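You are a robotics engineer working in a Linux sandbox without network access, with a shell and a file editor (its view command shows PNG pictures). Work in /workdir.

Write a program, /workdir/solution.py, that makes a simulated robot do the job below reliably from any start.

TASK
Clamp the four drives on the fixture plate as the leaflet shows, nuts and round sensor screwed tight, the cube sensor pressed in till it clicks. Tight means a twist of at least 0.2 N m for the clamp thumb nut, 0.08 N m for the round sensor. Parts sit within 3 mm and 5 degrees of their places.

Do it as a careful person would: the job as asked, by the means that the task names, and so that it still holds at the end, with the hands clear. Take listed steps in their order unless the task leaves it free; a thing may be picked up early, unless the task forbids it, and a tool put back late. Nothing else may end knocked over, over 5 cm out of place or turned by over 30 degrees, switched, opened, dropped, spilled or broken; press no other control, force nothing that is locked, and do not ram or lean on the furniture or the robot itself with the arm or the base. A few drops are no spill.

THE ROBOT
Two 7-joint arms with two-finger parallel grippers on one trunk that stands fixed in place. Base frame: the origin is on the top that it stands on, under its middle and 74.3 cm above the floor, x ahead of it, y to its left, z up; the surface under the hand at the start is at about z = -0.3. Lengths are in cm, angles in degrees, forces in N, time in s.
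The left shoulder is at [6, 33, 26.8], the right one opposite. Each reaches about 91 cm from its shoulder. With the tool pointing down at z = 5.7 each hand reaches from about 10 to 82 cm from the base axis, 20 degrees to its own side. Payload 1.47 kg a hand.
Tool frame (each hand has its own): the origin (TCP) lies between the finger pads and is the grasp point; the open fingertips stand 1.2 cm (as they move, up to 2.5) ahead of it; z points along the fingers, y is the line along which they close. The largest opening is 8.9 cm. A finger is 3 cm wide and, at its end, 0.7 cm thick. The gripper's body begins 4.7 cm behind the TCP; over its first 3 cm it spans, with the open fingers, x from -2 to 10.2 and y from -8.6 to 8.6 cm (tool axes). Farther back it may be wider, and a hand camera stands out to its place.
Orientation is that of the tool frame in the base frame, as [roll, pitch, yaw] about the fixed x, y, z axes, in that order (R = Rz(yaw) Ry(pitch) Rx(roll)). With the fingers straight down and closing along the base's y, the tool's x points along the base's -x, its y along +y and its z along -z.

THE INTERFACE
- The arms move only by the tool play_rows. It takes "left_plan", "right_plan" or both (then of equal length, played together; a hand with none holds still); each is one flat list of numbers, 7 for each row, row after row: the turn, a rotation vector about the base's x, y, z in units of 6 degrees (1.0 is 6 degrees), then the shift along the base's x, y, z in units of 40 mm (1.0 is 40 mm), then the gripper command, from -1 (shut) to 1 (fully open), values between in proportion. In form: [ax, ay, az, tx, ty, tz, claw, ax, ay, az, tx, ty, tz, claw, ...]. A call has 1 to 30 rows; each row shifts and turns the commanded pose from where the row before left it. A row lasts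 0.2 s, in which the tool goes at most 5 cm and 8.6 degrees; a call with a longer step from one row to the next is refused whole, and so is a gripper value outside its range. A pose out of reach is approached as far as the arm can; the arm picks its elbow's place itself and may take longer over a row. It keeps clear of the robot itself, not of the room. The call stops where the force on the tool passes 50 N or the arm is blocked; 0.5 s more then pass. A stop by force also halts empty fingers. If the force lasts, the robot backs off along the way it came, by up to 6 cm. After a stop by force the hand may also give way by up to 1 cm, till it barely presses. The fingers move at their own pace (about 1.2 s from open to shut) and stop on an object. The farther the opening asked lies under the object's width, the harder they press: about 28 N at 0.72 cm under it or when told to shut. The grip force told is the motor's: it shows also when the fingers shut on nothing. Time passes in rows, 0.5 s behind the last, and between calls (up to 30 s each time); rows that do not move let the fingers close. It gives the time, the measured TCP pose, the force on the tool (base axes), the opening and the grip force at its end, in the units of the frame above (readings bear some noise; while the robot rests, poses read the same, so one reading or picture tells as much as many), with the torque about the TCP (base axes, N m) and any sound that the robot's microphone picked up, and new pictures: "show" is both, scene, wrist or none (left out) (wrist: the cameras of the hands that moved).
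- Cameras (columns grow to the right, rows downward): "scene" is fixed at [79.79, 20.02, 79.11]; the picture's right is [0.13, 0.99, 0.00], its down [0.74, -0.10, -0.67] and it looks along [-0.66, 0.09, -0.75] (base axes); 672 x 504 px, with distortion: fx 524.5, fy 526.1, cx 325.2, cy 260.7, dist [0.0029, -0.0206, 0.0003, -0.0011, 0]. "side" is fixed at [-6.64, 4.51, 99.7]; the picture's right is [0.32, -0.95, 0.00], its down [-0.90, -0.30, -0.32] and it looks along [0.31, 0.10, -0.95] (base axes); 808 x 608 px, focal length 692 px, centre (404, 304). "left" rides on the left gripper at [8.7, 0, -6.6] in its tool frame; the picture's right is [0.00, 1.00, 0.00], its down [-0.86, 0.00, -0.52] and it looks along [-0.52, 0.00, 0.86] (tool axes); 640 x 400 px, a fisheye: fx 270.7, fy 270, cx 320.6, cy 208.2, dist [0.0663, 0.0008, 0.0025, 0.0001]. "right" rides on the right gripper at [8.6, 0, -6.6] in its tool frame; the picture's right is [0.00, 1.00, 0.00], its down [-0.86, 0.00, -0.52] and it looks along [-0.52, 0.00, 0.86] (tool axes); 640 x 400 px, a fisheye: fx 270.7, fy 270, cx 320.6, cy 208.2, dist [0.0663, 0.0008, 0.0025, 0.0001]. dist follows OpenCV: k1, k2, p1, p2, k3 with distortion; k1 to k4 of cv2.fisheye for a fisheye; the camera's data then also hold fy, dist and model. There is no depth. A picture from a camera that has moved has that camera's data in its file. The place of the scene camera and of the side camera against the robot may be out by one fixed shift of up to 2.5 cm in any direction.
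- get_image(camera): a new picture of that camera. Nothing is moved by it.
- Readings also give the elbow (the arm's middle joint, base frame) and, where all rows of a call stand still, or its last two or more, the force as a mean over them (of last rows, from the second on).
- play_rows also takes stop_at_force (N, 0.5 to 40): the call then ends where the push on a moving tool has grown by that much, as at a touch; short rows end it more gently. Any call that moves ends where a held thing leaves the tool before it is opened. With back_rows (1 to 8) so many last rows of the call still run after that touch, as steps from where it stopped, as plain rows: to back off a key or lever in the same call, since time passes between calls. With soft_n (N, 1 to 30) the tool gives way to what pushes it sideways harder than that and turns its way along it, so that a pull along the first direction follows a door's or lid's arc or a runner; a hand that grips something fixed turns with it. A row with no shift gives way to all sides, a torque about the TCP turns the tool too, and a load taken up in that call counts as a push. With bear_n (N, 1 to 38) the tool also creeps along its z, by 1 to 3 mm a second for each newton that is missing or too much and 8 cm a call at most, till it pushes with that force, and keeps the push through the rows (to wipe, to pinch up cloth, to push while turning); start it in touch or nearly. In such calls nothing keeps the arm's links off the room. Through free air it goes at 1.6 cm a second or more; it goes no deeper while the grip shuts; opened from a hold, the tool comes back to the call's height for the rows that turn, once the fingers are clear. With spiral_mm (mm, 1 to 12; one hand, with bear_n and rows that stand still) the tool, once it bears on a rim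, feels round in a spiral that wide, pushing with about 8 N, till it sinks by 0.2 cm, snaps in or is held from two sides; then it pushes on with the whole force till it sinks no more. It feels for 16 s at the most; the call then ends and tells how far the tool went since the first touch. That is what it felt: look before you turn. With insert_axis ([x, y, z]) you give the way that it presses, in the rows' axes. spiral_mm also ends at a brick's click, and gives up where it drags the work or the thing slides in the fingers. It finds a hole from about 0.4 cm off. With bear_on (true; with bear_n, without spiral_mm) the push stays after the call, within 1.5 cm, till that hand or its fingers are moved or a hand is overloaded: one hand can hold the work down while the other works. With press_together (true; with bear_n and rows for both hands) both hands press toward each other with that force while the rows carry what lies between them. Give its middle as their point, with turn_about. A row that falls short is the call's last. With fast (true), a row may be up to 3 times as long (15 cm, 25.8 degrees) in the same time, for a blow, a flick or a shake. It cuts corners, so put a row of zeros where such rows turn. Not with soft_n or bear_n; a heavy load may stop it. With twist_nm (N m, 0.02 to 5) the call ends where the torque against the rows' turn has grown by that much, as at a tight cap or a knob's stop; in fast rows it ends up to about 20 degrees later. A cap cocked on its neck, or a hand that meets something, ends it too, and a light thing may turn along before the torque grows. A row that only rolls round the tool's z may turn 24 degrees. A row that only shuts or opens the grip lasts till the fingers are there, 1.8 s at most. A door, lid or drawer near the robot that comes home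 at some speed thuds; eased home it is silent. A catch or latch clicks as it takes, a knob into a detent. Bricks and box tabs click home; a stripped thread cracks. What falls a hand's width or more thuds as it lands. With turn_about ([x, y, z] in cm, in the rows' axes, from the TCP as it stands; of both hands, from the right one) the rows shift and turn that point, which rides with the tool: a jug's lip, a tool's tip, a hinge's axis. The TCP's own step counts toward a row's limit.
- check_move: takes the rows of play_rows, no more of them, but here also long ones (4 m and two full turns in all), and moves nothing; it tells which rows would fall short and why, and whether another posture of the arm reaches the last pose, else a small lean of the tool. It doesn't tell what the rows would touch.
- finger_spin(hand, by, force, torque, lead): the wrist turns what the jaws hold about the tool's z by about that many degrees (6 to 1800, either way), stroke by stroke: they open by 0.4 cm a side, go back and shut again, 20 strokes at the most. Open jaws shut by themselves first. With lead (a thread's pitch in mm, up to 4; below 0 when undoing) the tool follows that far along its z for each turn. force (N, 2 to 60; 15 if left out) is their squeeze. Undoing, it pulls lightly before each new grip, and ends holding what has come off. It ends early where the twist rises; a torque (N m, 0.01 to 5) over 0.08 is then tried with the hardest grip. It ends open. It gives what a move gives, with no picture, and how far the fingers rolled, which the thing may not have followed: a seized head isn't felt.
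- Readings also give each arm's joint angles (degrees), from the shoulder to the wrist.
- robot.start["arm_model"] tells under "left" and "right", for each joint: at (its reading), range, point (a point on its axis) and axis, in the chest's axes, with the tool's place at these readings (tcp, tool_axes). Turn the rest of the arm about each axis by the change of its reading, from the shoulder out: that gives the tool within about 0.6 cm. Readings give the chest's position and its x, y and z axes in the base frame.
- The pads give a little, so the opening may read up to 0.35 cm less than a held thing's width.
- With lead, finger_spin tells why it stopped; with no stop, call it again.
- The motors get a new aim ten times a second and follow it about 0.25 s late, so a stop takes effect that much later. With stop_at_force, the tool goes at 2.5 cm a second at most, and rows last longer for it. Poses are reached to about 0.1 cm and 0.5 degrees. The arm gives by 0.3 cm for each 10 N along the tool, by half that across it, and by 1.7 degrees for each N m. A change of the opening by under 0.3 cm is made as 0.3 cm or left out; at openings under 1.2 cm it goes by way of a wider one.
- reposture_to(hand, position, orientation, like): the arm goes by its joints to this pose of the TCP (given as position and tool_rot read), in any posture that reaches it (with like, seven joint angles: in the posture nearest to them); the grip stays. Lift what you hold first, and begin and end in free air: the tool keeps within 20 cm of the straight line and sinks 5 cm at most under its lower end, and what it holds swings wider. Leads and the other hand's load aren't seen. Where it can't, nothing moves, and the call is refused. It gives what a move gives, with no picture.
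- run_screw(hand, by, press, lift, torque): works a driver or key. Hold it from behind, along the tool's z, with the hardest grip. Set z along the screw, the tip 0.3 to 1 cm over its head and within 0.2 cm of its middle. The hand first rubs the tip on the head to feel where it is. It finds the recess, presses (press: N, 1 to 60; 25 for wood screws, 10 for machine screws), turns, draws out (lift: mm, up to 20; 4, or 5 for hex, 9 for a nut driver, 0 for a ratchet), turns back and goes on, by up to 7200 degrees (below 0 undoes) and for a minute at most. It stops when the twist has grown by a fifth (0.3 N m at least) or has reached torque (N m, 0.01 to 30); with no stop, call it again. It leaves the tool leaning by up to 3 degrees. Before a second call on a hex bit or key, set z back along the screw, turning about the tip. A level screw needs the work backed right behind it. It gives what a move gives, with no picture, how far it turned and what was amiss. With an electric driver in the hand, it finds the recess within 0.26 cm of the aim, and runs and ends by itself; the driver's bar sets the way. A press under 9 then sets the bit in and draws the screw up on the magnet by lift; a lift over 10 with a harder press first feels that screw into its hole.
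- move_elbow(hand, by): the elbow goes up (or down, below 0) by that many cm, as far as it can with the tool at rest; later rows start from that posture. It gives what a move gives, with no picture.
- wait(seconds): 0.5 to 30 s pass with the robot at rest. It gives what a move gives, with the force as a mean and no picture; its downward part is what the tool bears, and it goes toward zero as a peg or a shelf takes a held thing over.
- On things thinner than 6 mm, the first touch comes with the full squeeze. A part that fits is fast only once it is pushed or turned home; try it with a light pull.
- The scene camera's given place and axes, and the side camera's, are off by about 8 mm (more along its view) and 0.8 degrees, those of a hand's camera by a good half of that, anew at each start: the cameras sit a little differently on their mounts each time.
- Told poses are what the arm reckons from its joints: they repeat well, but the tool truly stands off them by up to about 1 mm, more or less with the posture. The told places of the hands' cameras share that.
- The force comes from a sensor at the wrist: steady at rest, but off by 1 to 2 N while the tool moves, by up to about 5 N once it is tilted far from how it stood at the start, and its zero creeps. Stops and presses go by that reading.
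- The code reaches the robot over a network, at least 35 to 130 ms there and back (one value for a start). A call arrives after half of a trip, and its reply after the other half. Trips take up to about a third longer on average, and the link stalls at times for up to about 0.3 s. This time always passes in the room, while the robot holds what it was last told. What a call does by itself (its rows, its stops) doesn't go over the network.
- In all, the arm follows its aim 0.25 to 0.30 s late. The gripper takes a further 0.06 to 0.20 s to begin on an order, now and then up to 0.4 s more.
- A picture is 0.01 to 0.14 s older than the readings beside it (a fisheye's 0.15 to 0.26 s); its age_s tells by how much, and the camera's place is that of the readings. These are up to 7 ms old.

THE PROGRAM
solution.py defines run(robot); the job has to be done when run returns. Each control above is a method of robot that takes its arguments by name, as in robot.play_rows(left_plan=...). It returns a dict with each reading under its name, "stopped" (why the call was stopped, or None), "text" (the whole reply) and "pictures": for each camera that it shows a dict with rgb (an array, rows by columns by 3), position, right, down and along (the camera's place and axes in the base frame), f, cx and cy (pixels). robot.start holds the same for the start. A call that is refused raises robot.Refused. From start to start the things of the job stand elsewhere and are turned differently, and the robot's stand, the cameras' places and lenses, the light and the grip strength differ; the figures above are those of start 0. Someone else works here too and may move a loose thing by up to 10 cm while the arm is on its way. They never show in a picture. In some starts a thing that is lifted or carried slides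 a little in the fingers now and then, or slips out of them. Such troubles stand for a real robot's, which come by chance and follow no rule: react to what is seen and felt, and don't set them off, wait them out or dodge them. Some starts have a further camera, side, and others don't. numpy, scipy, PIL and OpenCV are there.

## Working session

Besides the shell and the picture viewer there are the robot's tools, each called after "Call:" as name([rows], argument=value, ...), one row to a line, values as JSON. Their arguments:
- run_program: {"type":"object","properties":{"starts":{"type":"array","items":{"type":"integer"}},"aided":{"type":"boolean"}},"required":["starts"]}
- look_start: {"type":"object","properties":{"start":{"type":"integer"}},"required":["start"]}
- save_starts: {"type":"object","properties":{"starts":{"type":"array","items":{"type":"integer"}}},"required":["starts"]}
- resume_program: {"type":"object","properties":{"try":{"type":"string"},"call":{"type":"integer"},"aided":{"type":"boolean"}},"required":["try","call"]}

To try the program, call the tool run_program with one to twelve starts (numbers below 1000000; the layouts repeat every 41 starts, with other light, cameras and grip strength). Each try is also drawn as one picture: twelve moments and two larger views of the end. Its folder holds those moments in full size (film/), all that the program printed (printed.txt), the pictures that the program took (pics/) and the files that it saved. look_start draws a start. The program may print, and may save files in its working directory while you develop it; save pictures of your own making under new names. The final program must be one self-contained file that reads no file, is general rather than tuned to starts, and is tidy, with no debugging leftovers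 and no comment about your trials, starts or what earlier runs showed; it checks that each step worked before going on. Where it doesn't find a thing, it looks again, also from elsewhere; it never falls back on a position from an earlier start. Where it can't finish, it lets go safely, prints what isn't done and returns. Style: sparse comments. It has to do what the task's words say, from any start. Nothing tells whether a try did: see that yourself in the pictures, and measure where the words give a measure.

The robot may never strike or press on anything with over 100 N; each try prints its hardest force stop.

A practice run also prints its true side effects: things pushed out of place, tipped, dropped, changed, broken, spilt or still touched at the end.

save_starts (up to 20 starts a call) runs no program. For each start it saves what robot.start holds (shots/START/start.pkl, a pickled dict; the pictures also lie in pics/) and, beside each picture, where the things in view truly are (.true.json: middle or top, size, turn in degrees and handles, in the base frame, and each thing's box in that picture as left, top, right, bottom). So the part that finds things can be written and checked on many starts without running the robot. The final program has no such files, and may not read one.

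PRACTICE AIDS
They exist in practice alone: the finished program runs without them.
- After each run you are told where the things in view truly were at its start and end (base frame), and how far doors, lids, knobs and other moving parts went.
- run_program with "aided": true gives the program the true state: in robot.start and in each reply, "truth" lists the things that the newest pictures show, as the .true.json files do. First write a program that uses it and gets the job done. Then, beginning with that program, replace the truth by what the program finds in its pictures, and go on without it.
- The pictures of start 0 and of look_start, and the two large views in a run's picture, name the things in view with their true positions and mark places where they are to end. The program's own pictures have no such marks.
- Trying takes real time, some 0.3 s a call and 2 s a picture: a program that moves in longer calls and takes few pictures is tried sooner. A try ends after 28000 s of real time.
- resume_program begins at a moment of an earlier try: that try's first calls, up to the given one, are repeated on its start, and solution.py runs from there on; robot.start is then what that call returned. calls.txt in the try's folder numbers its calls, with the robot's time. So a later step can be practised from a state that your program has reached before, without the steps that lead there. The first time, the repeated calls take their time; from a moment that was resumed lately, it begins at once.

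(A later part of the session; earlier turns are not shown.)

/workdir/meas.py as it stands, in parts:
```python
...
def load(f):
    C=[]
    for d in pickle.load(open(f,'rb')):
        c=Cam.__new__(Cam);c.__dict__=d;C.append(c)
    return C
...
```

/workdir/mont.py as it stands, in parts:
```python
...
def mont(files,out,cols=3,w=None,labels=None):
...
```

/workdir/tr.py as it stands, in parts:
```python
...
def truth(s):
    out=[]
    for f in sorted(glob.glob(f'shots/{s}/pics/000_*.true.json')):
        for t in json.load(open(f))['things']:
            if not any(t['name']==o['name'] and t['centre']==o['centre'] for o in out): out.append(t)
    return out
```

```bash
cd /workdir && cat src/f_world.py src/g_motion.py dev_log.py x2.py build.py
```

```text
from c_shapes import *  #dev


# ---------------------------------------------------------------- what stands where

class Part:
    def __init__(self, kind, name):
        self.kind, self.name, self.shape = kind, name, SHAPES[kind]
        self.pose = None
        self.seat = None

    @property
    def centre(self):
        return apply(self.pose, self.shape.centre)


def body_distance(P, half, is_round):
    excess = np.abs(P) - half
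    if is_round:
        excess = np.stack([np.hypot(P[..., 0], P[..., 1]) - half[0], excess[..., 2]], -1)
    return norm(np.maximum(excess, 0)) + np.minimum(excess.max(-1), 0)


# The bench is mapped on a grid; rows run along x and columns along y.
CELL = 0.2
GRID_LOW = np.array([-6.0, -36.0])
GRID = np.stack(np.meshgrid(np.arange(-6, 66, CELL), np.arange(-36, 96, CELL), indexing="ij"), -1)
CLUTTER_HEIGHT, LEAFLET_HEIGHT, LEAFLET_LEAN = 4.0, 26.5, 30.0
# The robot's mast and the feet of its arms: pose, half size, round.
ROBOT_BODIES = [(shift(0, 0, 4), (5.6, 5.6, 4.5), True), (shift(-1.8, 0, 9.8), (9.4, 2.8, 1.5), False),
                (shift(0, 0, 11) @ turn(Y, -15.3) @ shift(z=40), (2.4, 2.4, 40), True),
                (shift(-15, 0, 85), (12, 16, 14), False)]
for _y in (-33, 33):
    ROBOT_BODIES += [(shift(6, _y, 11), (5.2, 5.2, 11), True), (shift(5, _y, 0), (8.5, 6.5, 1.2), False)]


class World:
    """The known parts, the leaflets, and a map of whatever else stands on the bench."""

    def __init__(self):
        self.parts = []
        self.level = -0.5
        self.leaflet = flat(40, 0, 0, 0)
        self.clutter = None

    def placed(self, without=()):
        return [p for p in self.parts if p.pose is not None and p not in without]

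    @staticmethod
    def robot_distance(P):
        return np.min([body_distance(apply(inv(T), P), half, r) for T, half, r in ROBOT_BODIES], 0)

    def distance(self, P, without=(), within=6.0):
        """From points to the nearest thing on the bench; exact only up to `within`."""
        height = P[..., 2] - self.level
        lean = np.radians(LEAFLET_LEAN)
        ahead = apply(inv(self.leaflet), P)[..., 0]
        d = np.maximum(height * np.sin(lean) - ahead * np.cos(lean), height - LEAFLET_HEIGHT)
        if self.clutter is None:
            return np.minimum(d, height - STUD_TOP - 1)
        low = height < STUD_TOP + 2 + within
        if not low.any():
            return d
        P, height = P[low], height[low]
        aside = ndimage.map_coordinates(self.clutter, ((P[:, :2] - GRID_LOW) / CELL).T, order=1, mode="nearest")
        near = np.maximum(aside, height - CLUTTER_HEIGHT)
        for part in self.placed(without):
            close = norm(P - part.centre) < norm(part.shape.half) + within
            if close.any():
                local = apply(inv(part.pose), P[close])
                for centre, half, is_round in part.shape.bodies:
                    near[close] = np.minimum(near[close], body_distance(local - centre, half, is_round))
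        d[low] = np.minimum(d[low], near)
        return d
from f_world import *  #dev


# ---------------------------------------------------------------- moving the arms

class Trouble(Exception):
    """A step did not go as planned."""


class Hand:
    """One arm with its gripper and camera."""

    def __init__(self, robot, name, readings, world):
        self.robot, self.name, self.readings, self.world = robot, name, readings, world
        self.arm = Arm(robot.start["arm_model"][name], np.array(robot.start["chest position"]))
        self.other = None
        self.asked = FULL_OPENING
        self.mount = np.eye(4)
        self.load = None
        self.held = None

    def read(self, key):
        return np.array(self.readings[f"{self.name}_{key}"], float)

    @property
    def pose(self):
        return pose(self.read("position"), Rotation.from_euler("xyz", self.read("tool_rot"), degrees=True).as_matrix())

    @property
    def joints(self):
        return self.read("joint angles")

    @property
    def opening(self):
        return float(self.read("gripper_width"))

    def call(self, control, **arguments):
        reply = getattr(self.robot, control)(**arguments)
        self.readings.update(reply)
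        return reply

    def play(self, steps, **options):
        """Plays rows given as turn (degrees) and shift (cm)."""
        claw = float(np.clip(2 * self.asked / FULL_OPENING - 1, -1, 1))
        rows = np.c_[np.array(steps, float) / [6, 6, 6, 4, 4, 4], np.full(len(steps), claw)]
        for first in range(0, len(rows), 30):
            reply = self.call("play_rows", **{f"{self.name}_plan": rows[first:first + 30].ravel().tolist()}, **options)
            if reply["stopped"]:
                break
        return reply

    def steps_to(self, T, speed=15.0):
        here = self.pose
        step = np.r_[Rotation.from_matrix(T[:3, :3] @ here[:3, :3].T).as_rotvec(degrees=True), T[:3, 3] - here[:3, 3]]
        count = int(np.ceil(max(norm(step[:3]) / 8, norm(step[3:]) / (0.2 * speed), 1)))
        return [step / count] * count

    def line(self, T, speed=15.0, **options):
        return self.play(self.steps_to(T, speed), **options)

    def grip(self, opening):
        self.asked = opening
        return self.play([np.zeros(6)])

    def rest(self, seconds=0.5):
        self.call("wait", seconds=seconds)
        return self.read("wrist_force")

    def clearance(self, Q, in_transit=False):
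        """The least room round the arm in each posture; in transit the hand and its load count in full."""
        C, r, link = self.arm.spheres(Q)
        if in_transit:
            extra = beads((0, -self.opening / 2, 0), (0, self.opening / 2, 0), 2.5, 2)
            if self.load is not None:
                shape = self.load.shape
                P = apply(self.held, shell(shape.centre - shape.half, shape.centre + shape.half, 3.0))
                extra = np.r_[extra, np.c_[P, np.full(len(P), 0.5)]]
            R, p = self.arm.frames(Q)
            C = np.concatenate([C, extra[:, :3] @ R[7].transpose(0, 2, 1) + p[7][:, None]], 1)
            r, link = np.r_[r, extra[:, 3]], np.r_[link, np.full(len(extra), 8)]

        def between(mine, centres, radii):
            return (norm(C[:, mine, None] - centres[:, None]) - r[mine, None] - radii).min((1, 2))

        out = (link >= 2) & ((link < 7) | in_transit)
        P = C[:, out]
        room = np.minimum(np.minimum(self.world.distance(P), P[..., 2] - self.world.level), self.world.robot_distance(P))
        far, far_radii, _ = self.other.arm.spheres(self.other.joints)
        return np.min([(room - r[out]).min(1), between(link >= 2, far, far_radii) - 1.5,
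                       between(link >= 4, C[:, link <= 1], r[link <= 1]) + 0.5,
                       between(link >= 7, C[:, (link == 2) | (link == 3)], r[(link == 2) | (link == 3)])], 0)

    def strain(self, Q):
        """How poor each posture is; infinite where it cannot be used."""
        room, slack = self.clearance(Q), self.arm.slack(Q)
        cost = (2 * np.maximum(0, 4.5 - room) ** 2 + (np.maximum(0, 1 - slack / 25) ** 2).sum(1) * 8
                + (Q[:, 2] / 70) ** 2 + (Q[:, 4] / 90) ** 2 + 10 * np.maximum(0, 1 - np.abs(Q[:, 5]) / 25) ** 2
                + np.maximum(0, (55 - Q[:, 3]) / 8) ** 2)
        return np.where((room > 1.2) & (slack.min(1) > 3), cost, np.inf)

    def postures(self, poses, start=None):
        """Postures at the first pose from which straight moves lead through the others, and their strain."""
        first = self.arm.solve(poses[0]) if start is None else np.array([start])
        if start is None and len(first):
            strain = self.strain(first)
            first = first[np.argsort(strain)[:min(30, np.isfinite(strain).sum())]]
        if not len(first):
            return first, np.zeros(0)
        Q, passed, reached = first, [first], np.ones(len(first), bool)
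        for A, B in zip(poses, poses[1:]):
            distance, angle = gap(A, B)
            count = int(max(distance / 5, angle / 15)) + 1
            for i in range(count):
                Q, ok = self.arm.follow(Q, blend(A, B, (i + 1) / count))
                reached &= ok
                passed.append(Q)
        strain = np.where(reached, self.strain(np.concatenate(passed)).reshape(len(passed), -1).max(0), np.inf)
        return first[np.isfinite(strain)], strain[np.isfinite(strain)]

    def route(self, goal):
        """Postures through which the joints can go straight to a goal, or None."""
        start = self.joints
        need = min(1.5, self.clearance(np.array([start, goal]), True).min() - 0.3)

        def free(a, b):
            return self.clearance(np.linspace(a, b, int(np.abs(a - b).max() / 3) + 3), True).min() > need

        if free(start, goal):
            return [goal]
        rng = np.random.default_rng(0)
        vias = start + rng.uniform(0, 1, (400, 1)) * (goal - start) + rng.normal(0, 1, (400, 7)) * rng.uniform(5, 50, (400, 1))
        vias = vias[(self.arm.slack(vias).min(1) > 8) & (self.clearance(vias, True) > 4)]
        vias = vias[np.argsort(norm(vias - start) + norm(vias - goal))][:80]
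        outs, ins = [], []
        for via in vias:
            leaves, arrives = free(start, via), free(via, goal)
            if leaves and arrives:
                return [via, goal]
            outs += [via] * int(leaves)
            ins += [via] * int(arrives)
        return next(([a, b, goal] for a, b in itertools.product(outs[:10], ins[:10]) if free(a, b)), None)

    def reposture(self, q):
        T = self.arm.forward(q)
        angles = Rotation.from_matrix(T[:3, :3]).as_euler("xyz", degrees=True)
        try:
            self.call("reposture_to", hand=self.name, position=T[:3, 3].tolist(), orientation=angles.tolist(), like=q.tolist())
        except self.robot.Refused:
            return False
        return np.abs(self.joints - q).max() < 15

    def travel(self, poses):
        """Goes through free air to the first pose, in a posture that suits the straight moves through the others."""
        Q, strain = self.postures(poses)
        for _ in range(5):
            if not len(Q):
                break
            best = Q[np.argmin(strain + np.abs(Q - self.joints).max(1) / 60)]
            route = self.route(best)
            if route and all(self.reposture(q) for q in route):
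                return
            unlike = np.abs(Q - best).max(1) > 15
            Q, strain = Q[unlike], strain[unlike]
        raise Trouble(f"the {self.name} arm finds no way to {poses[0][:3, 3].round()}")

    def park(self):
        """Swings the arm out to its own side, clear of the work."""
        goal = np.array([-75, -35, 0, 110, 0, 105, np.clip(self.joints[6], -100, 100)], float)
        if np.abs(self.joints - goal).max() > 15:
            route = self.route(goal)
            if not (route and all(self.reposture(q) for q in route)):
                raise Trouble(f"the {self.name} arm cannot leave the work")
import time as _time, pickle as _pickle
_call = Hand.call
def _logged(self, control, **a):
    t=_time.time()
    try: r=_call(self, control, **a)
    except self.robot.Refused as e:
        print('   REFUSED',control,e,np.round(a.get('like',0)),np.round(a.get('position',0),1)); raise
    DEV['n']+=1
    if control not in('get_image',):
        L=self.readings;h=self.name
        known=('time_s','chest','left_','right_')
        extra=[l for l in r['text'].split('\n') if not l.startswith(known) and 'joints allow' not in l]
        o={k:v for k,v in a.items() if not k.endswith('plan') and k not in('position','orientation','like','hand','seconds')}
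        n=len(a.get(h+'_plan',[]))//7
        if control!='wait' or extra or DEV.get('all'):
            print(f"   #{DEV['n']} {L['time_s']} {h[0]} {control[:6]}{n or ''} {o or ''} p{L[h+'_position']} r{L[h+'_tool_rot']} F{L[h+'_wrist_force']} T{L[h+'_wrist_torque']} w{L[h+'_gripper_width']}/{L[h+'_gripper_force']}".replace(', ',','),
              ('q'+str(np.round(L[h+'_joint angles']).astype(int).tolist()).replace(' ','')+' d%.0f'%np.abs(self.joints-a['like']).max()) if control=='reposture_to' else '',r['stopped'] or '',' | '.join(extra))
    return r
DEV={'n':0,'data':[]}
Hand.call=_logged
def camera_pose(x,y,z,yaw,lean=22):
    return flat(x,y,z,yaw)@DOWN@turn(Y,lean)@shift(-8.6,0,6.5)
SURVEY={'left':[(30,62,38,90,22),(34,40,38,-60,22),(42,24,36,170,15),(26,16,36,0,5),(18,12,36,-100,25)],
        'right':[(30,-12,36,-20,10),(42,2,35,175,15),(26,20,37,90,22),(17,-2,34,70,25)]}
def run(robot):
    R=dict(robot.start);W=World();H={h:Hand(robot,h,R,W) for h in HANDS};H['left'].other=H['right'];H['right'].other=H['left'];D=[]
    for h in ('right','left'):
        a=H[h];a.other.park()
        for i,v in enumerate(SURVEY[h]):
            try: a.travel([camera_pose(*v)])
            except Trouble as e: print(e);continue
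            if i==1: a.grip(5)
            elif i==2: a.grip(2)
            elif i==3: a.grip(8.9)
            a.rest();r=a.call('get_image',camera=h)
            D.append(dict(hand=h,pic=r['pictures'][h],tool=a.pose,opening=a.opening,q={k:H[k].joints for k in H},truth=r.get('truth')))
    _pickle.dump(D,open('survey.pkl','wb'))
import sys,glob
files=sys.argv[1:] or sorted(glob.glob('src/[a-z]_*.py'))
out=''
for f in files:
    t=''.join(l for l in open(f) if '#dev' not in l)
    out+=t.strip('\n')+'\n\n\n'
open('solution.py','w').write(out.rstrip('\n')+'\n')
```

```bash
cd /workdir && cat ba0.py meas.py tr.py mont.py x1.py && ls runs/* | head -80 && python3 -c "
import tr
for k in tr.truth(0): print(k)
" | head -60
```

```text
import pickle,cv2,numpy as np,sys,time
from scipy.spatial.transform import Rotation as Rot
from scipy.optimize import least_squares
from scipy.sparse import lil_matrix
class Cam:
    def __init__(s,q):
        s.rgb=q['rgb']; s.p=np.array(q['position'],float); s.R=Rot.from_matrix(np.c_[q['right'],q['down'],q['along']]).as_matrix()
        s.f=np.array([q['f'],q['fy']]); s.c=np.array([q['cx'],q['cy']]); s.k=np.array(q['dist'])
    def proj(s,X):
        L=(np.asarray(X,float)-s.p)@s.R; r=np.hypot(L[...,0],L[...,1])+1e-12; t=np.arctan2(r,L[...,2]); t2=t*t; k=s.k
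        return L[...,:2]*(t*(1+t2*(k[0]+t2*(k[1]+t2*(k[2]+t2*k[3]))))/r)[...,None]*s.f+s.c
    def lray(s,u):
        v=(np.asarray(u,float)-s.c)/s.f; d=np.linalg.norm(v,axis=-1)+1e-12; t=d.copy(); k=s.k
        for _ in range(15):
            t2=t*t; t=d/(1+t2*(k[0]+t2*(k[1]+t2*(k[2]+t2*k[3]))))
        return np.concatenate([v*(np.sin(t)/d)[...,None],np.cos(t)[...,None]],-1)
    def ray(s,u): return s.lray(u)@s.R.T
def feats(c):
    g=cv2.cvtColor(c.rgb,cv2.COLOR_RGB2GRAY); m=np.zeros_like(g); cv2.circle(m,(320,208),300,255,-1); m[255:,100:250]=0; m[255:,390:560]=0; m[380:]=0
    k,d=cv2.SIFT_create(1500,contrastThreshold=0.012,enable_precise_upscale=True).detectAndCompute(g,m)
    d=np.sqrt(d/d.sum(1,keepdims=True))
    return np.array([x.pt for x in k]),d,np.array([x.size for x in k])
def calib(C,sp=0.04,sr=0.0006,verbose=True):
    F=[feats(c) for c in C]; L=[c.lray(f[0]) for c,f in zip(C,F)]; M=[]
    for i in range(len(C)):
        for j in range(i):
            a=L[i]@C[i].R.T;b=L[j]@C[j].R.T;t=C[j].p-C[i].p
            if np.linalg.norm(t)<2: continue
            n=np.cross(a,t);n/=np.linalg.norm(n,axis=1,keepdims=True)
            S=F[i][1]@F[j][1].T; S[np.abs(n@b.T)>.07]=0
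            k=S.argmax(1);r=np.arange(len(k)); s1=S[r,k]; mut=S.argmax(0)[k]==r; S[r,k]=0
            ok=mut&((1-s1)<.5*(1-S.max(1)))&(s1>.9)&(F[i][2]<8)&(F[j][2][k]<8)
            M+=[(i,j,x,k[x]) for x in r[ok]]
    M=np.array(M);I,J=M[:,0],M[:,1]
    UA=np.array([F[i][0][x] for i,j,x,y in M]);UB=np.array([F[j][0][y] for i,j,x,y in M])
    P=np.array([c.p for c in C]);R=np.array([c.R for c in C]);n=len(C)
    def poses(x):
        d=x[9:].reshape(n,6)
        return P+R@x[:3]+d[:,:3],Rot.from_rotvec(d[:,3:]).as_matrix()@R@Rot.from_rotvec(x[3:6]).as_matrix()
    def raw(x):
        p,r=poses(x); A=C[0].lray((UA-C[0].c-x[6:8])/(1+x[8])+C[0].c);B=C[0].lray((UB-C[0].c-x[6:8])/(1+x[8])+C[0].c)
        a=np.einsum('nij,nj->ni',r[I],A);b=np.einsum('nij,nj->ni',r[J],B);t=p[J]-p[I]
        ta=np.cross(t,a);tb=np.cross(t,b)
        return (ta*b).sum(1)/np.sqrt((ta**2).sum(1)+(tb**2).sum(1))*270
    x=np.zeros(9+6*n); pr=np.r_[[.5]*3,[.01]*3,1,1,.005,([sp]*3+[sr]*3)*n]
    for sc in (6,3,2,1,.6,.4,.3,.3,.3,.3):
        e=raw(x);w=1/(1+(e/sc)**2)**2/sc**2
        Jm=np.array([(raw(x+np.eye(len(x))[k]*1e-6)-e)/1e-6 for k in range(len(x))]).T
        Hh=Jm.T@(Jm*w[:,None])+np.diag(1/pr**2); x-=np.linalg.solve(Hh,Jm.T@(w*e)+x/pr**2)
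    e=raw(x)
    if verbose:
        np.set_printoptions(suppress=True,precision=3,linewidth=160)
        print(len(e),np.median(np.abs(e)),x[:3],np.degrees(x[3:6]),x[6:9]*[1,1,100],'sd',np.sqrt(np.diag(np.linalg.inv(Hh)))[:9]*[1,1,1,57,57,57,1,1,100])
        print((x[9:].reshape(n,6)*[1,1,1,57,57,57]).std(0))
    return x,poses(x)
if __name__=='__main__':
    D=pickle.load(open('runs/005_start1/cap.pkl','rb'))
    C=[Cam(d['pic']) for d in D[:25]]
    calib(C[:6]); calib(C[6:15]);calib(C[15:])
    x,(p,r)=calib(C)
    for c,a,b in zip(C,p,r): c.p,c.R=a,b; c.c=c.c+x[6:8]; c.f=c.f*(1+x[8])
    pickle.dump([c.__dict__ for c in C],open('cams1.pkl','wb'))
    o=[]
    for d in D:
        h=d['hand'];R=Rot.from_euler('xyz',d['read'][h+'_tool_rot'],degrees=True).as_matrix();c=Cam(d['pic'])
        o.append([h=='left',*((c.p-d['read'][h+'_position'])@R),*Rot.from_matrix(R.T@c.R).as_euler('xyz',degrees=True)])
    o=np.array(o);print(o[o[:,0]==1].mean(0),o[o[:,0]==1].std(0),o[o[:,0]==0].mean(0))
from ba0 import *
from mont import mont
def Rz(d): return Rot.from_euler('z',d,degrees=True).as_matrix()
def load(f):
    C=[]
    for d in pickle.load(open(f,'rb')):
        c=Cam.__new__(Cam);c.__dict__=d;C.append(c)
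    return C
def ortho(c,o,u,v,ur,vr,s=50,grid=1):
    U,V=np.meshgrid(np.arange(ur[0],ur[1],1/s),np.arange(vr[1],vr[0],-1/s))
    X=np.asarray(o)+U[...,None]*u+V[...,None]*v; q=c.proj(X).astype(np.float32)
    im=cv2.remap(c.rgb[...,::-1].copy(),q[...,0],q[...,1],cv2.INTER_CUBIC)
    im=(255*(im/255.)**.75).astype(np.uint8)
    for a in np.arange(np.ceil(ur[0]),ur[1],grid):
        cv2.putText(im,'%g'%a,(int((a-ur[0])*s)-5,im.shape[0]-3),0,.4,(0,0,255))
        for b in np.arange(np.ceil(vr[0]),vr[1],grid):
            cv2.circle(im,(round((a-ur[0])*s),round((vr[1]-b)*s)),1,(0,0,255),-1)
    for b in np.arange(np.ceil(vr[0]),vr[1],grid): cv2.putText(im,'%g'%b,(2,int((vr[1]-b)*s)+4),0,.4,(0,0,255))
    return im
def zoom(c,X,half,n=480):
    d=np.asarray(X)-c.p;d/=np.linalg.norm(d);u=np.cross(d,[0,0,1.]);u/=np.linalg.norm(u);v=np.cross(u,d)
    return ortho(c,X,u,v,(-half,half),(-half,half),n/2/half)
import json,glob,pickle,os
def truth(s):
    out=[]
    for f in sorted(glob.glob(f'shots/{s}/pics/000_*.true.json')):
        for t in json.load(open(f))['things']:
            if not any(t['name']==o['name'] and t['centre']==o['centre'] for o in out): out.append(t)
    return out
import sys, cv2, numpy as np
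def mont(files,out,cols=3,w=None,labels=None):
    ims=[cv2.imread(f) if isinstance(f,str) else f for f in files]
    if w: ims=[cv2.resize(i,(w,int(i.shape[0]*w/i.shape[1])),interpolation=cv2.INTER_AREA if w<i.shape[1] else cv2.INTER_CUBIC) for i in ims]
    H=max(i.shape[0] for i in ims);W=max(i.shape[1] for i in ims)
    rows=(len(ims)+cols-1)//cols
    o=np.zeros((rows*H,cols*W,3),np.uint8)
    for k,i in enumerate(ims):
        i=i.copy()
        if labels: cv2.putText(i,str(labels[k]),(3,14),0,0.5,(0,0,255),1)
        o[k//cols*H:k//cols*H+i.shape[0],k%cols*W:k%cols*W+i.shape[1]]=i
    cv2.imwrite(out,o)
if __name__=='__main__':
    mont(sys.argv[4:],sys.argv[1],int(sys.argv[2]),int(sys.argv[3]) or None,[f[-24:] for f in sys.argv[4:]])
import time,pickle
def run(robot):
    d=robot.start;A={h:Arm(d['arm_model'][h],d['chest position']) for h in HANDS};D=[]
    def rp(h,q):
        T=A[h].forward(q);t=time.time()
        try:
            r=robot.reposture_to(hand=h,position=T[:3,3].tolist(),orientation=Rotation.from_matrix(T[:3,:3]).as_euler('xyz',degrees=True).tolist(),like=[float(x) for x in q])
        except robot.Refused as e:
            print('REFUSED',h,np.round(q),T[:3,3].round(1),e,round(time.time()-t,1));return
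        M=pose(r[h+'_position'],Rotation.from_euler('xyz',r[h+'_tool_rot'],degrees=True).as_matrix())
        print(h,r['time_s'],np.round(q),np.round(r[h+'_joint angles']-np.array(q),1),T[:3,3].round(1),np.round(gap(T,M),2),r['stopped'],round(time.time()-t,1))
        return r
    def best(h,T,q0):
        S=A[h].solve(T,2);return S[np.abs(S-q0)[:,[2,4]].sum(1).argmin()]
    def snap(h,r):
        r=robot.wait(seconds=.5);p={c:robot.get_image(camera=c)['pictures'][c] for c in h};r.pop('pictures',0);D.append((p,r))
    z=np.zeros(7)
    r=rp('right',best('right',flat(35,-25,45,110)@turn(Y,-50)@DOWN,z));print(r['text'])
    for q in ([0,-20,0,120,0,80,0],[90,-30,0,150,0,60,90],[-90,-20,0,120,0,80,0],[30,-30,60,150,60,60,0]):
        r=rp('left',q);snap(['right','scene'],r)
    rp('right',[-30,-30,0,130,0,80,-100])
    rp('left',best('left',flat(30,35,45,-130)@turn(Y,-50)@DOWN,z));snap(['left'],r)
    for x,y,zz,yaw in [(35,20,25,-90),(35,20,25,90),(35,20,20,180),(35,20,25,10),(35,20,25,-40),(30,25,20,-90),(24,22,20,-90),(24,22,18,-90)]:
        rp('left',best('left',flat(x,y,zz,yaw)@DOWN,z))
    pickle.dump(D,open('arm.pkl','wb'))
runs/004_start9:
calls.txt
film
film.png
pics
printed.txt
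solution.py

runs/005_start1:
calls.txt
cap.pkl
film
film.png
pics
printed.txt
solution.py

runs/006_start17:
arm.pkl
calls.txt
film
film.png
pics
printed.txt
solution.py

runs/007_start0:
calls.txt
film
film.png
pics
printed.txt
solution.py
survey.pkl

runs/007_start11:
calls.txt
film
film.png
pics
printed.txt
solution.py
survey.pkl

runs/007_start7:
calls.txt
film
film.png
pics
printed.txt
solution.py
survey.pkl
{'name': 'fixture plate', 'centre': [14.3, 13.6, 5.4], 'size': [18.0, 13.6, 11.2], 'yaw': -83.0, 'tilt': 0, 'foot_top_z': [-0.3, 11.0], 'box': [-3, -61, 158, 93]}
{'name': 'comb block', 'centre': [40.9, 31.6, 1.2], 'size': [10.6, 2.0, 3.0], 'yaw': -66.0, 'tilt': 0, 'foot_top_z': [-0.3, 2.7], 'box': [158, 135, 219, 179]}
{'name': 'comb block', 'centre': [37.2, 11.9, 1.2], 'size': [10.6, 2.0, 3.0], 'yaw': 130.0, 'tilt': 0, 'foot_top_z': [-0.3, 2.7], 'box': [76, 118, 114, 171]}
{'name': 'red test drive', 'centre': [24.6, 34.4, 3.8], 'size': [0.7, 10.0, 7.0], 'yaw': -82.0, 'tilt': 0, 'foot_top_z': [0.3, 7.3], 'box': [140, 6, 207, 97]}
{'name': 'yellow test drive', 'centre': [23.9, 39.5, 3.8], 'size': [0.7, 10.0, 7.0], 'yaw': -82.0, 'tilt': 0, 'foot_top_z': [0.3, 7.3], 'box': [179, -5, 239, 85]}
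{'name': 'blue test drive', 'centre': [24.9, 31.8, 3.8], 'size': [0.7, 10.0, 7.0], 'yaw': -82.0, 'tilt': 0, 'foot_top_z': [0.3, 7.3], 'box': [124, 11, 191, 101]}
{'name': 'green test drive', 'centre': [24.2, 37.0, 3.8], 'size': [0.7, 10.0, 7.0], 'yaw': -82.0, 'tilt': 0, 'foot_top_z': [0.3, 7.3], 'box': [159, 0, 222, 91]}
{'name': 'spacer sleeve', 'centre': [37.0, 3.1, 4.0], 'size': [1.8, 1.8, 7.3], 'yaw': -85.0, 'tilt': 0, 'foot_top_z': [0.3, 7.7], 'box': [36, 141, 71, 166]}
{'name': 'spacer sleeve', 'centre': [37.6, -2.4, 4.0], 'size': [1.8, 1.8, 7.3], 'yaw': -85.0, 'tilt': 0, 'foot_top_z': [0.3, 7.7], 'box': [22, 147, 53, 171]}
{'name': 'clamp bar', 'centre': [35.3, 27.1, 0.6], 'size': [17.2, 3.0, 1.6], 'yaw': -85.0, 'tilt': 0, 'foot_top_z': [-0.3, 1.4], 'box': [116, 106, 211, 144]}
{'name': 'clamp thumb nut', 'centre': [17.2, -0.3, 0.7], 'size': [2.7, 2.7, 1.9], 'yaw': 52.0, 'tilt': 0, 'foot_top_z': [-0.3, 1.6], 'box': [19, 38, 42, 64]}
{'name': 'clamp thumb nut', 'centre': [37.0, -7.1, 0.7], 'size': [2.7, 2.7, 1.9], 'yaw': 153.0, 'tilt': 0, 'foot_top_z': [-0.3, 1.6], 'box': [30, 144, 44, 157]}
{'name': 'round sensor', 'centre': [29.1, 25.9, 0.6], 'size': [1.9, 1.9, 3.1], 'yaw': 59.0, 'tilt': 93, 'foot_top_z': [-0.7, 1.9], 'box': [140, 77, 154, 100]}
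{'name': 'cube sensor', 'centre': [47.5, -3.0, 0.5], 'size': [1.6, 1.6, 2.2], 'yaw': -179.0, 'tilt': 90, 'foot_top_z': [-0.3, 1.3], 'box': [60, 189, 72, 200]}
{'name': 'peg board', 'centre': [31.1, -0.2, 0.8], 'size': [10.0, 18.0, 2.2], 'yaw': -85.0, 'tilt': 0, 'foot_top_z': [-0.3, 1.9], 'box': [11, 55, 96, 170]}
{'name': 'memory strip', 'centre': [32.3, -12.6, 1.9], 'size': [13.3, 0.3, 3.1], 'yaw': 5.0, 'tilt': 2, 'foot_top_z': [0.3, 3.4], 'box': [-10, 96, 35, 171]}
```

View /workdir/start0/pics/000_scene.png

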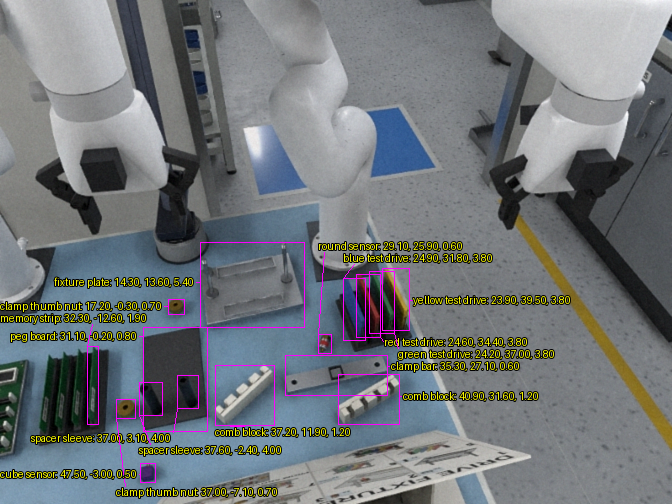

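View /workdir/start0/pics/000_right.png

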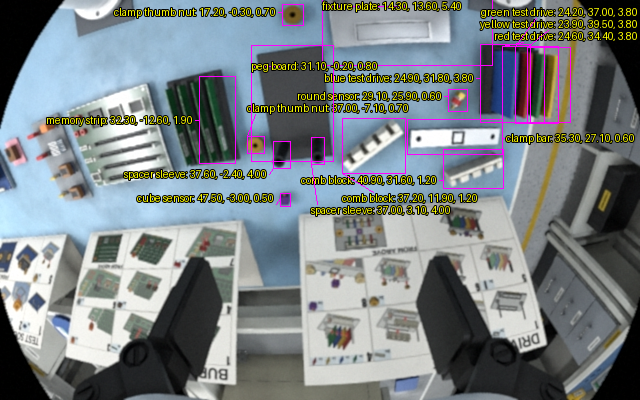

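```bash
cd /workdir && python3 -c "
import tr
for k in tr.truth(1): print(k['name'],k['centre'],k['size'],k['yaw'],k['tilt'],k['foot_top_z'],{a:b for a,b in k.items() if a not in ('name','centre','size','yaw','tilt','foot_top_z','box')})
" | head -24; python3 -c "
from meas import *
C=load('cams1.pkl')
mont([C[i].rgb[...,::-1].copy() for i in (0,7,17,24)],'v/a.png',2)
"; python3 -c "
import json;d=json.load(open('shots/1/pics/000_scene.true.json'));print({k:(v if k!='things' else len(v)) for k,v in d.items()})"
```

```text
fixture plate [22.4, 10.1, 5.2] [18.0, 13.6, 11.2] -28.0 0 [-0.4, 10.8] {}
comb block [49.6, 24.7, 1.1] [10.6, 2.0, 3.0] -80.0 0 [-0.4, 2.6] {}
comb block [47.0, -5.6, 1.1] [10.6, 2.0, 3.0] 75.0 0 [-0.4, 2.6] {}
red test drive [30.0, 25.9, 3.7] [0.7, 10.0, 7.0] -99.0 0 [0.2, 7.2] {}
yellow test drive [30.8, 31.0, 3.7] [0.7, 10.0, 7.0] -99.0 0 [0.2, 7.2] {}
blue test drive [29.6, 23.3, 3.7] [0.7, 10.0, 7.0] -99.0 0 [0.2, 7.2] {}
green test drive [30.4, 28.5, 3.7] [0.7, 10.0, 7.0] -99.0 0 [0.2, 7.2] {}
spacer sleeve [37.9, -5.5, 3.9] [1.8, 1.8, 7.3] -95.0 0 [0.2, 7.5] {}
spacer sleeve [37.4, -11.1, 3.9] [1.8, 1.8, 7.3] -95.0 0 [0.2, 7.5] {}
clamp bar [41.9, 7.8, 0.4] [17.2, 3.0, 1.6] -95.0 0 [-0.4, 1.3] {}
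clamp thumb nut [35.9, -15.9, 0.6] [2.7, 2.7, 1.9] -107.0 0 [-0.4, 1.5] {}
clamp thumb nut [15.5, -16.3, 0.6] [2.7, 2.7, 1.9] 89.0 0 [-0.4, 1.5] {}
round sensor [36.3, 10.2, 0.4] [1.9, 1.9, 3.1] 171.0 93 [-0.9, 1.8] {}
cube sensor [42.6, -16.2, 0.4] [1.6, 1.6, 2.2] -84.0 90 [-0.4, 1.2] {}
drive fixture leaflet [61.5, 0.3, 12.9] [42.0, 19.3, 26.5] -95.0 0 [-0.4, 26.1] {}
peg board [31.5, -7.7, 0.7] [10.0, 18.0, 2.2] -95.0 0 [-0.4, 1.8] {}
{'time_s': 0.0, 'things': 16}
```

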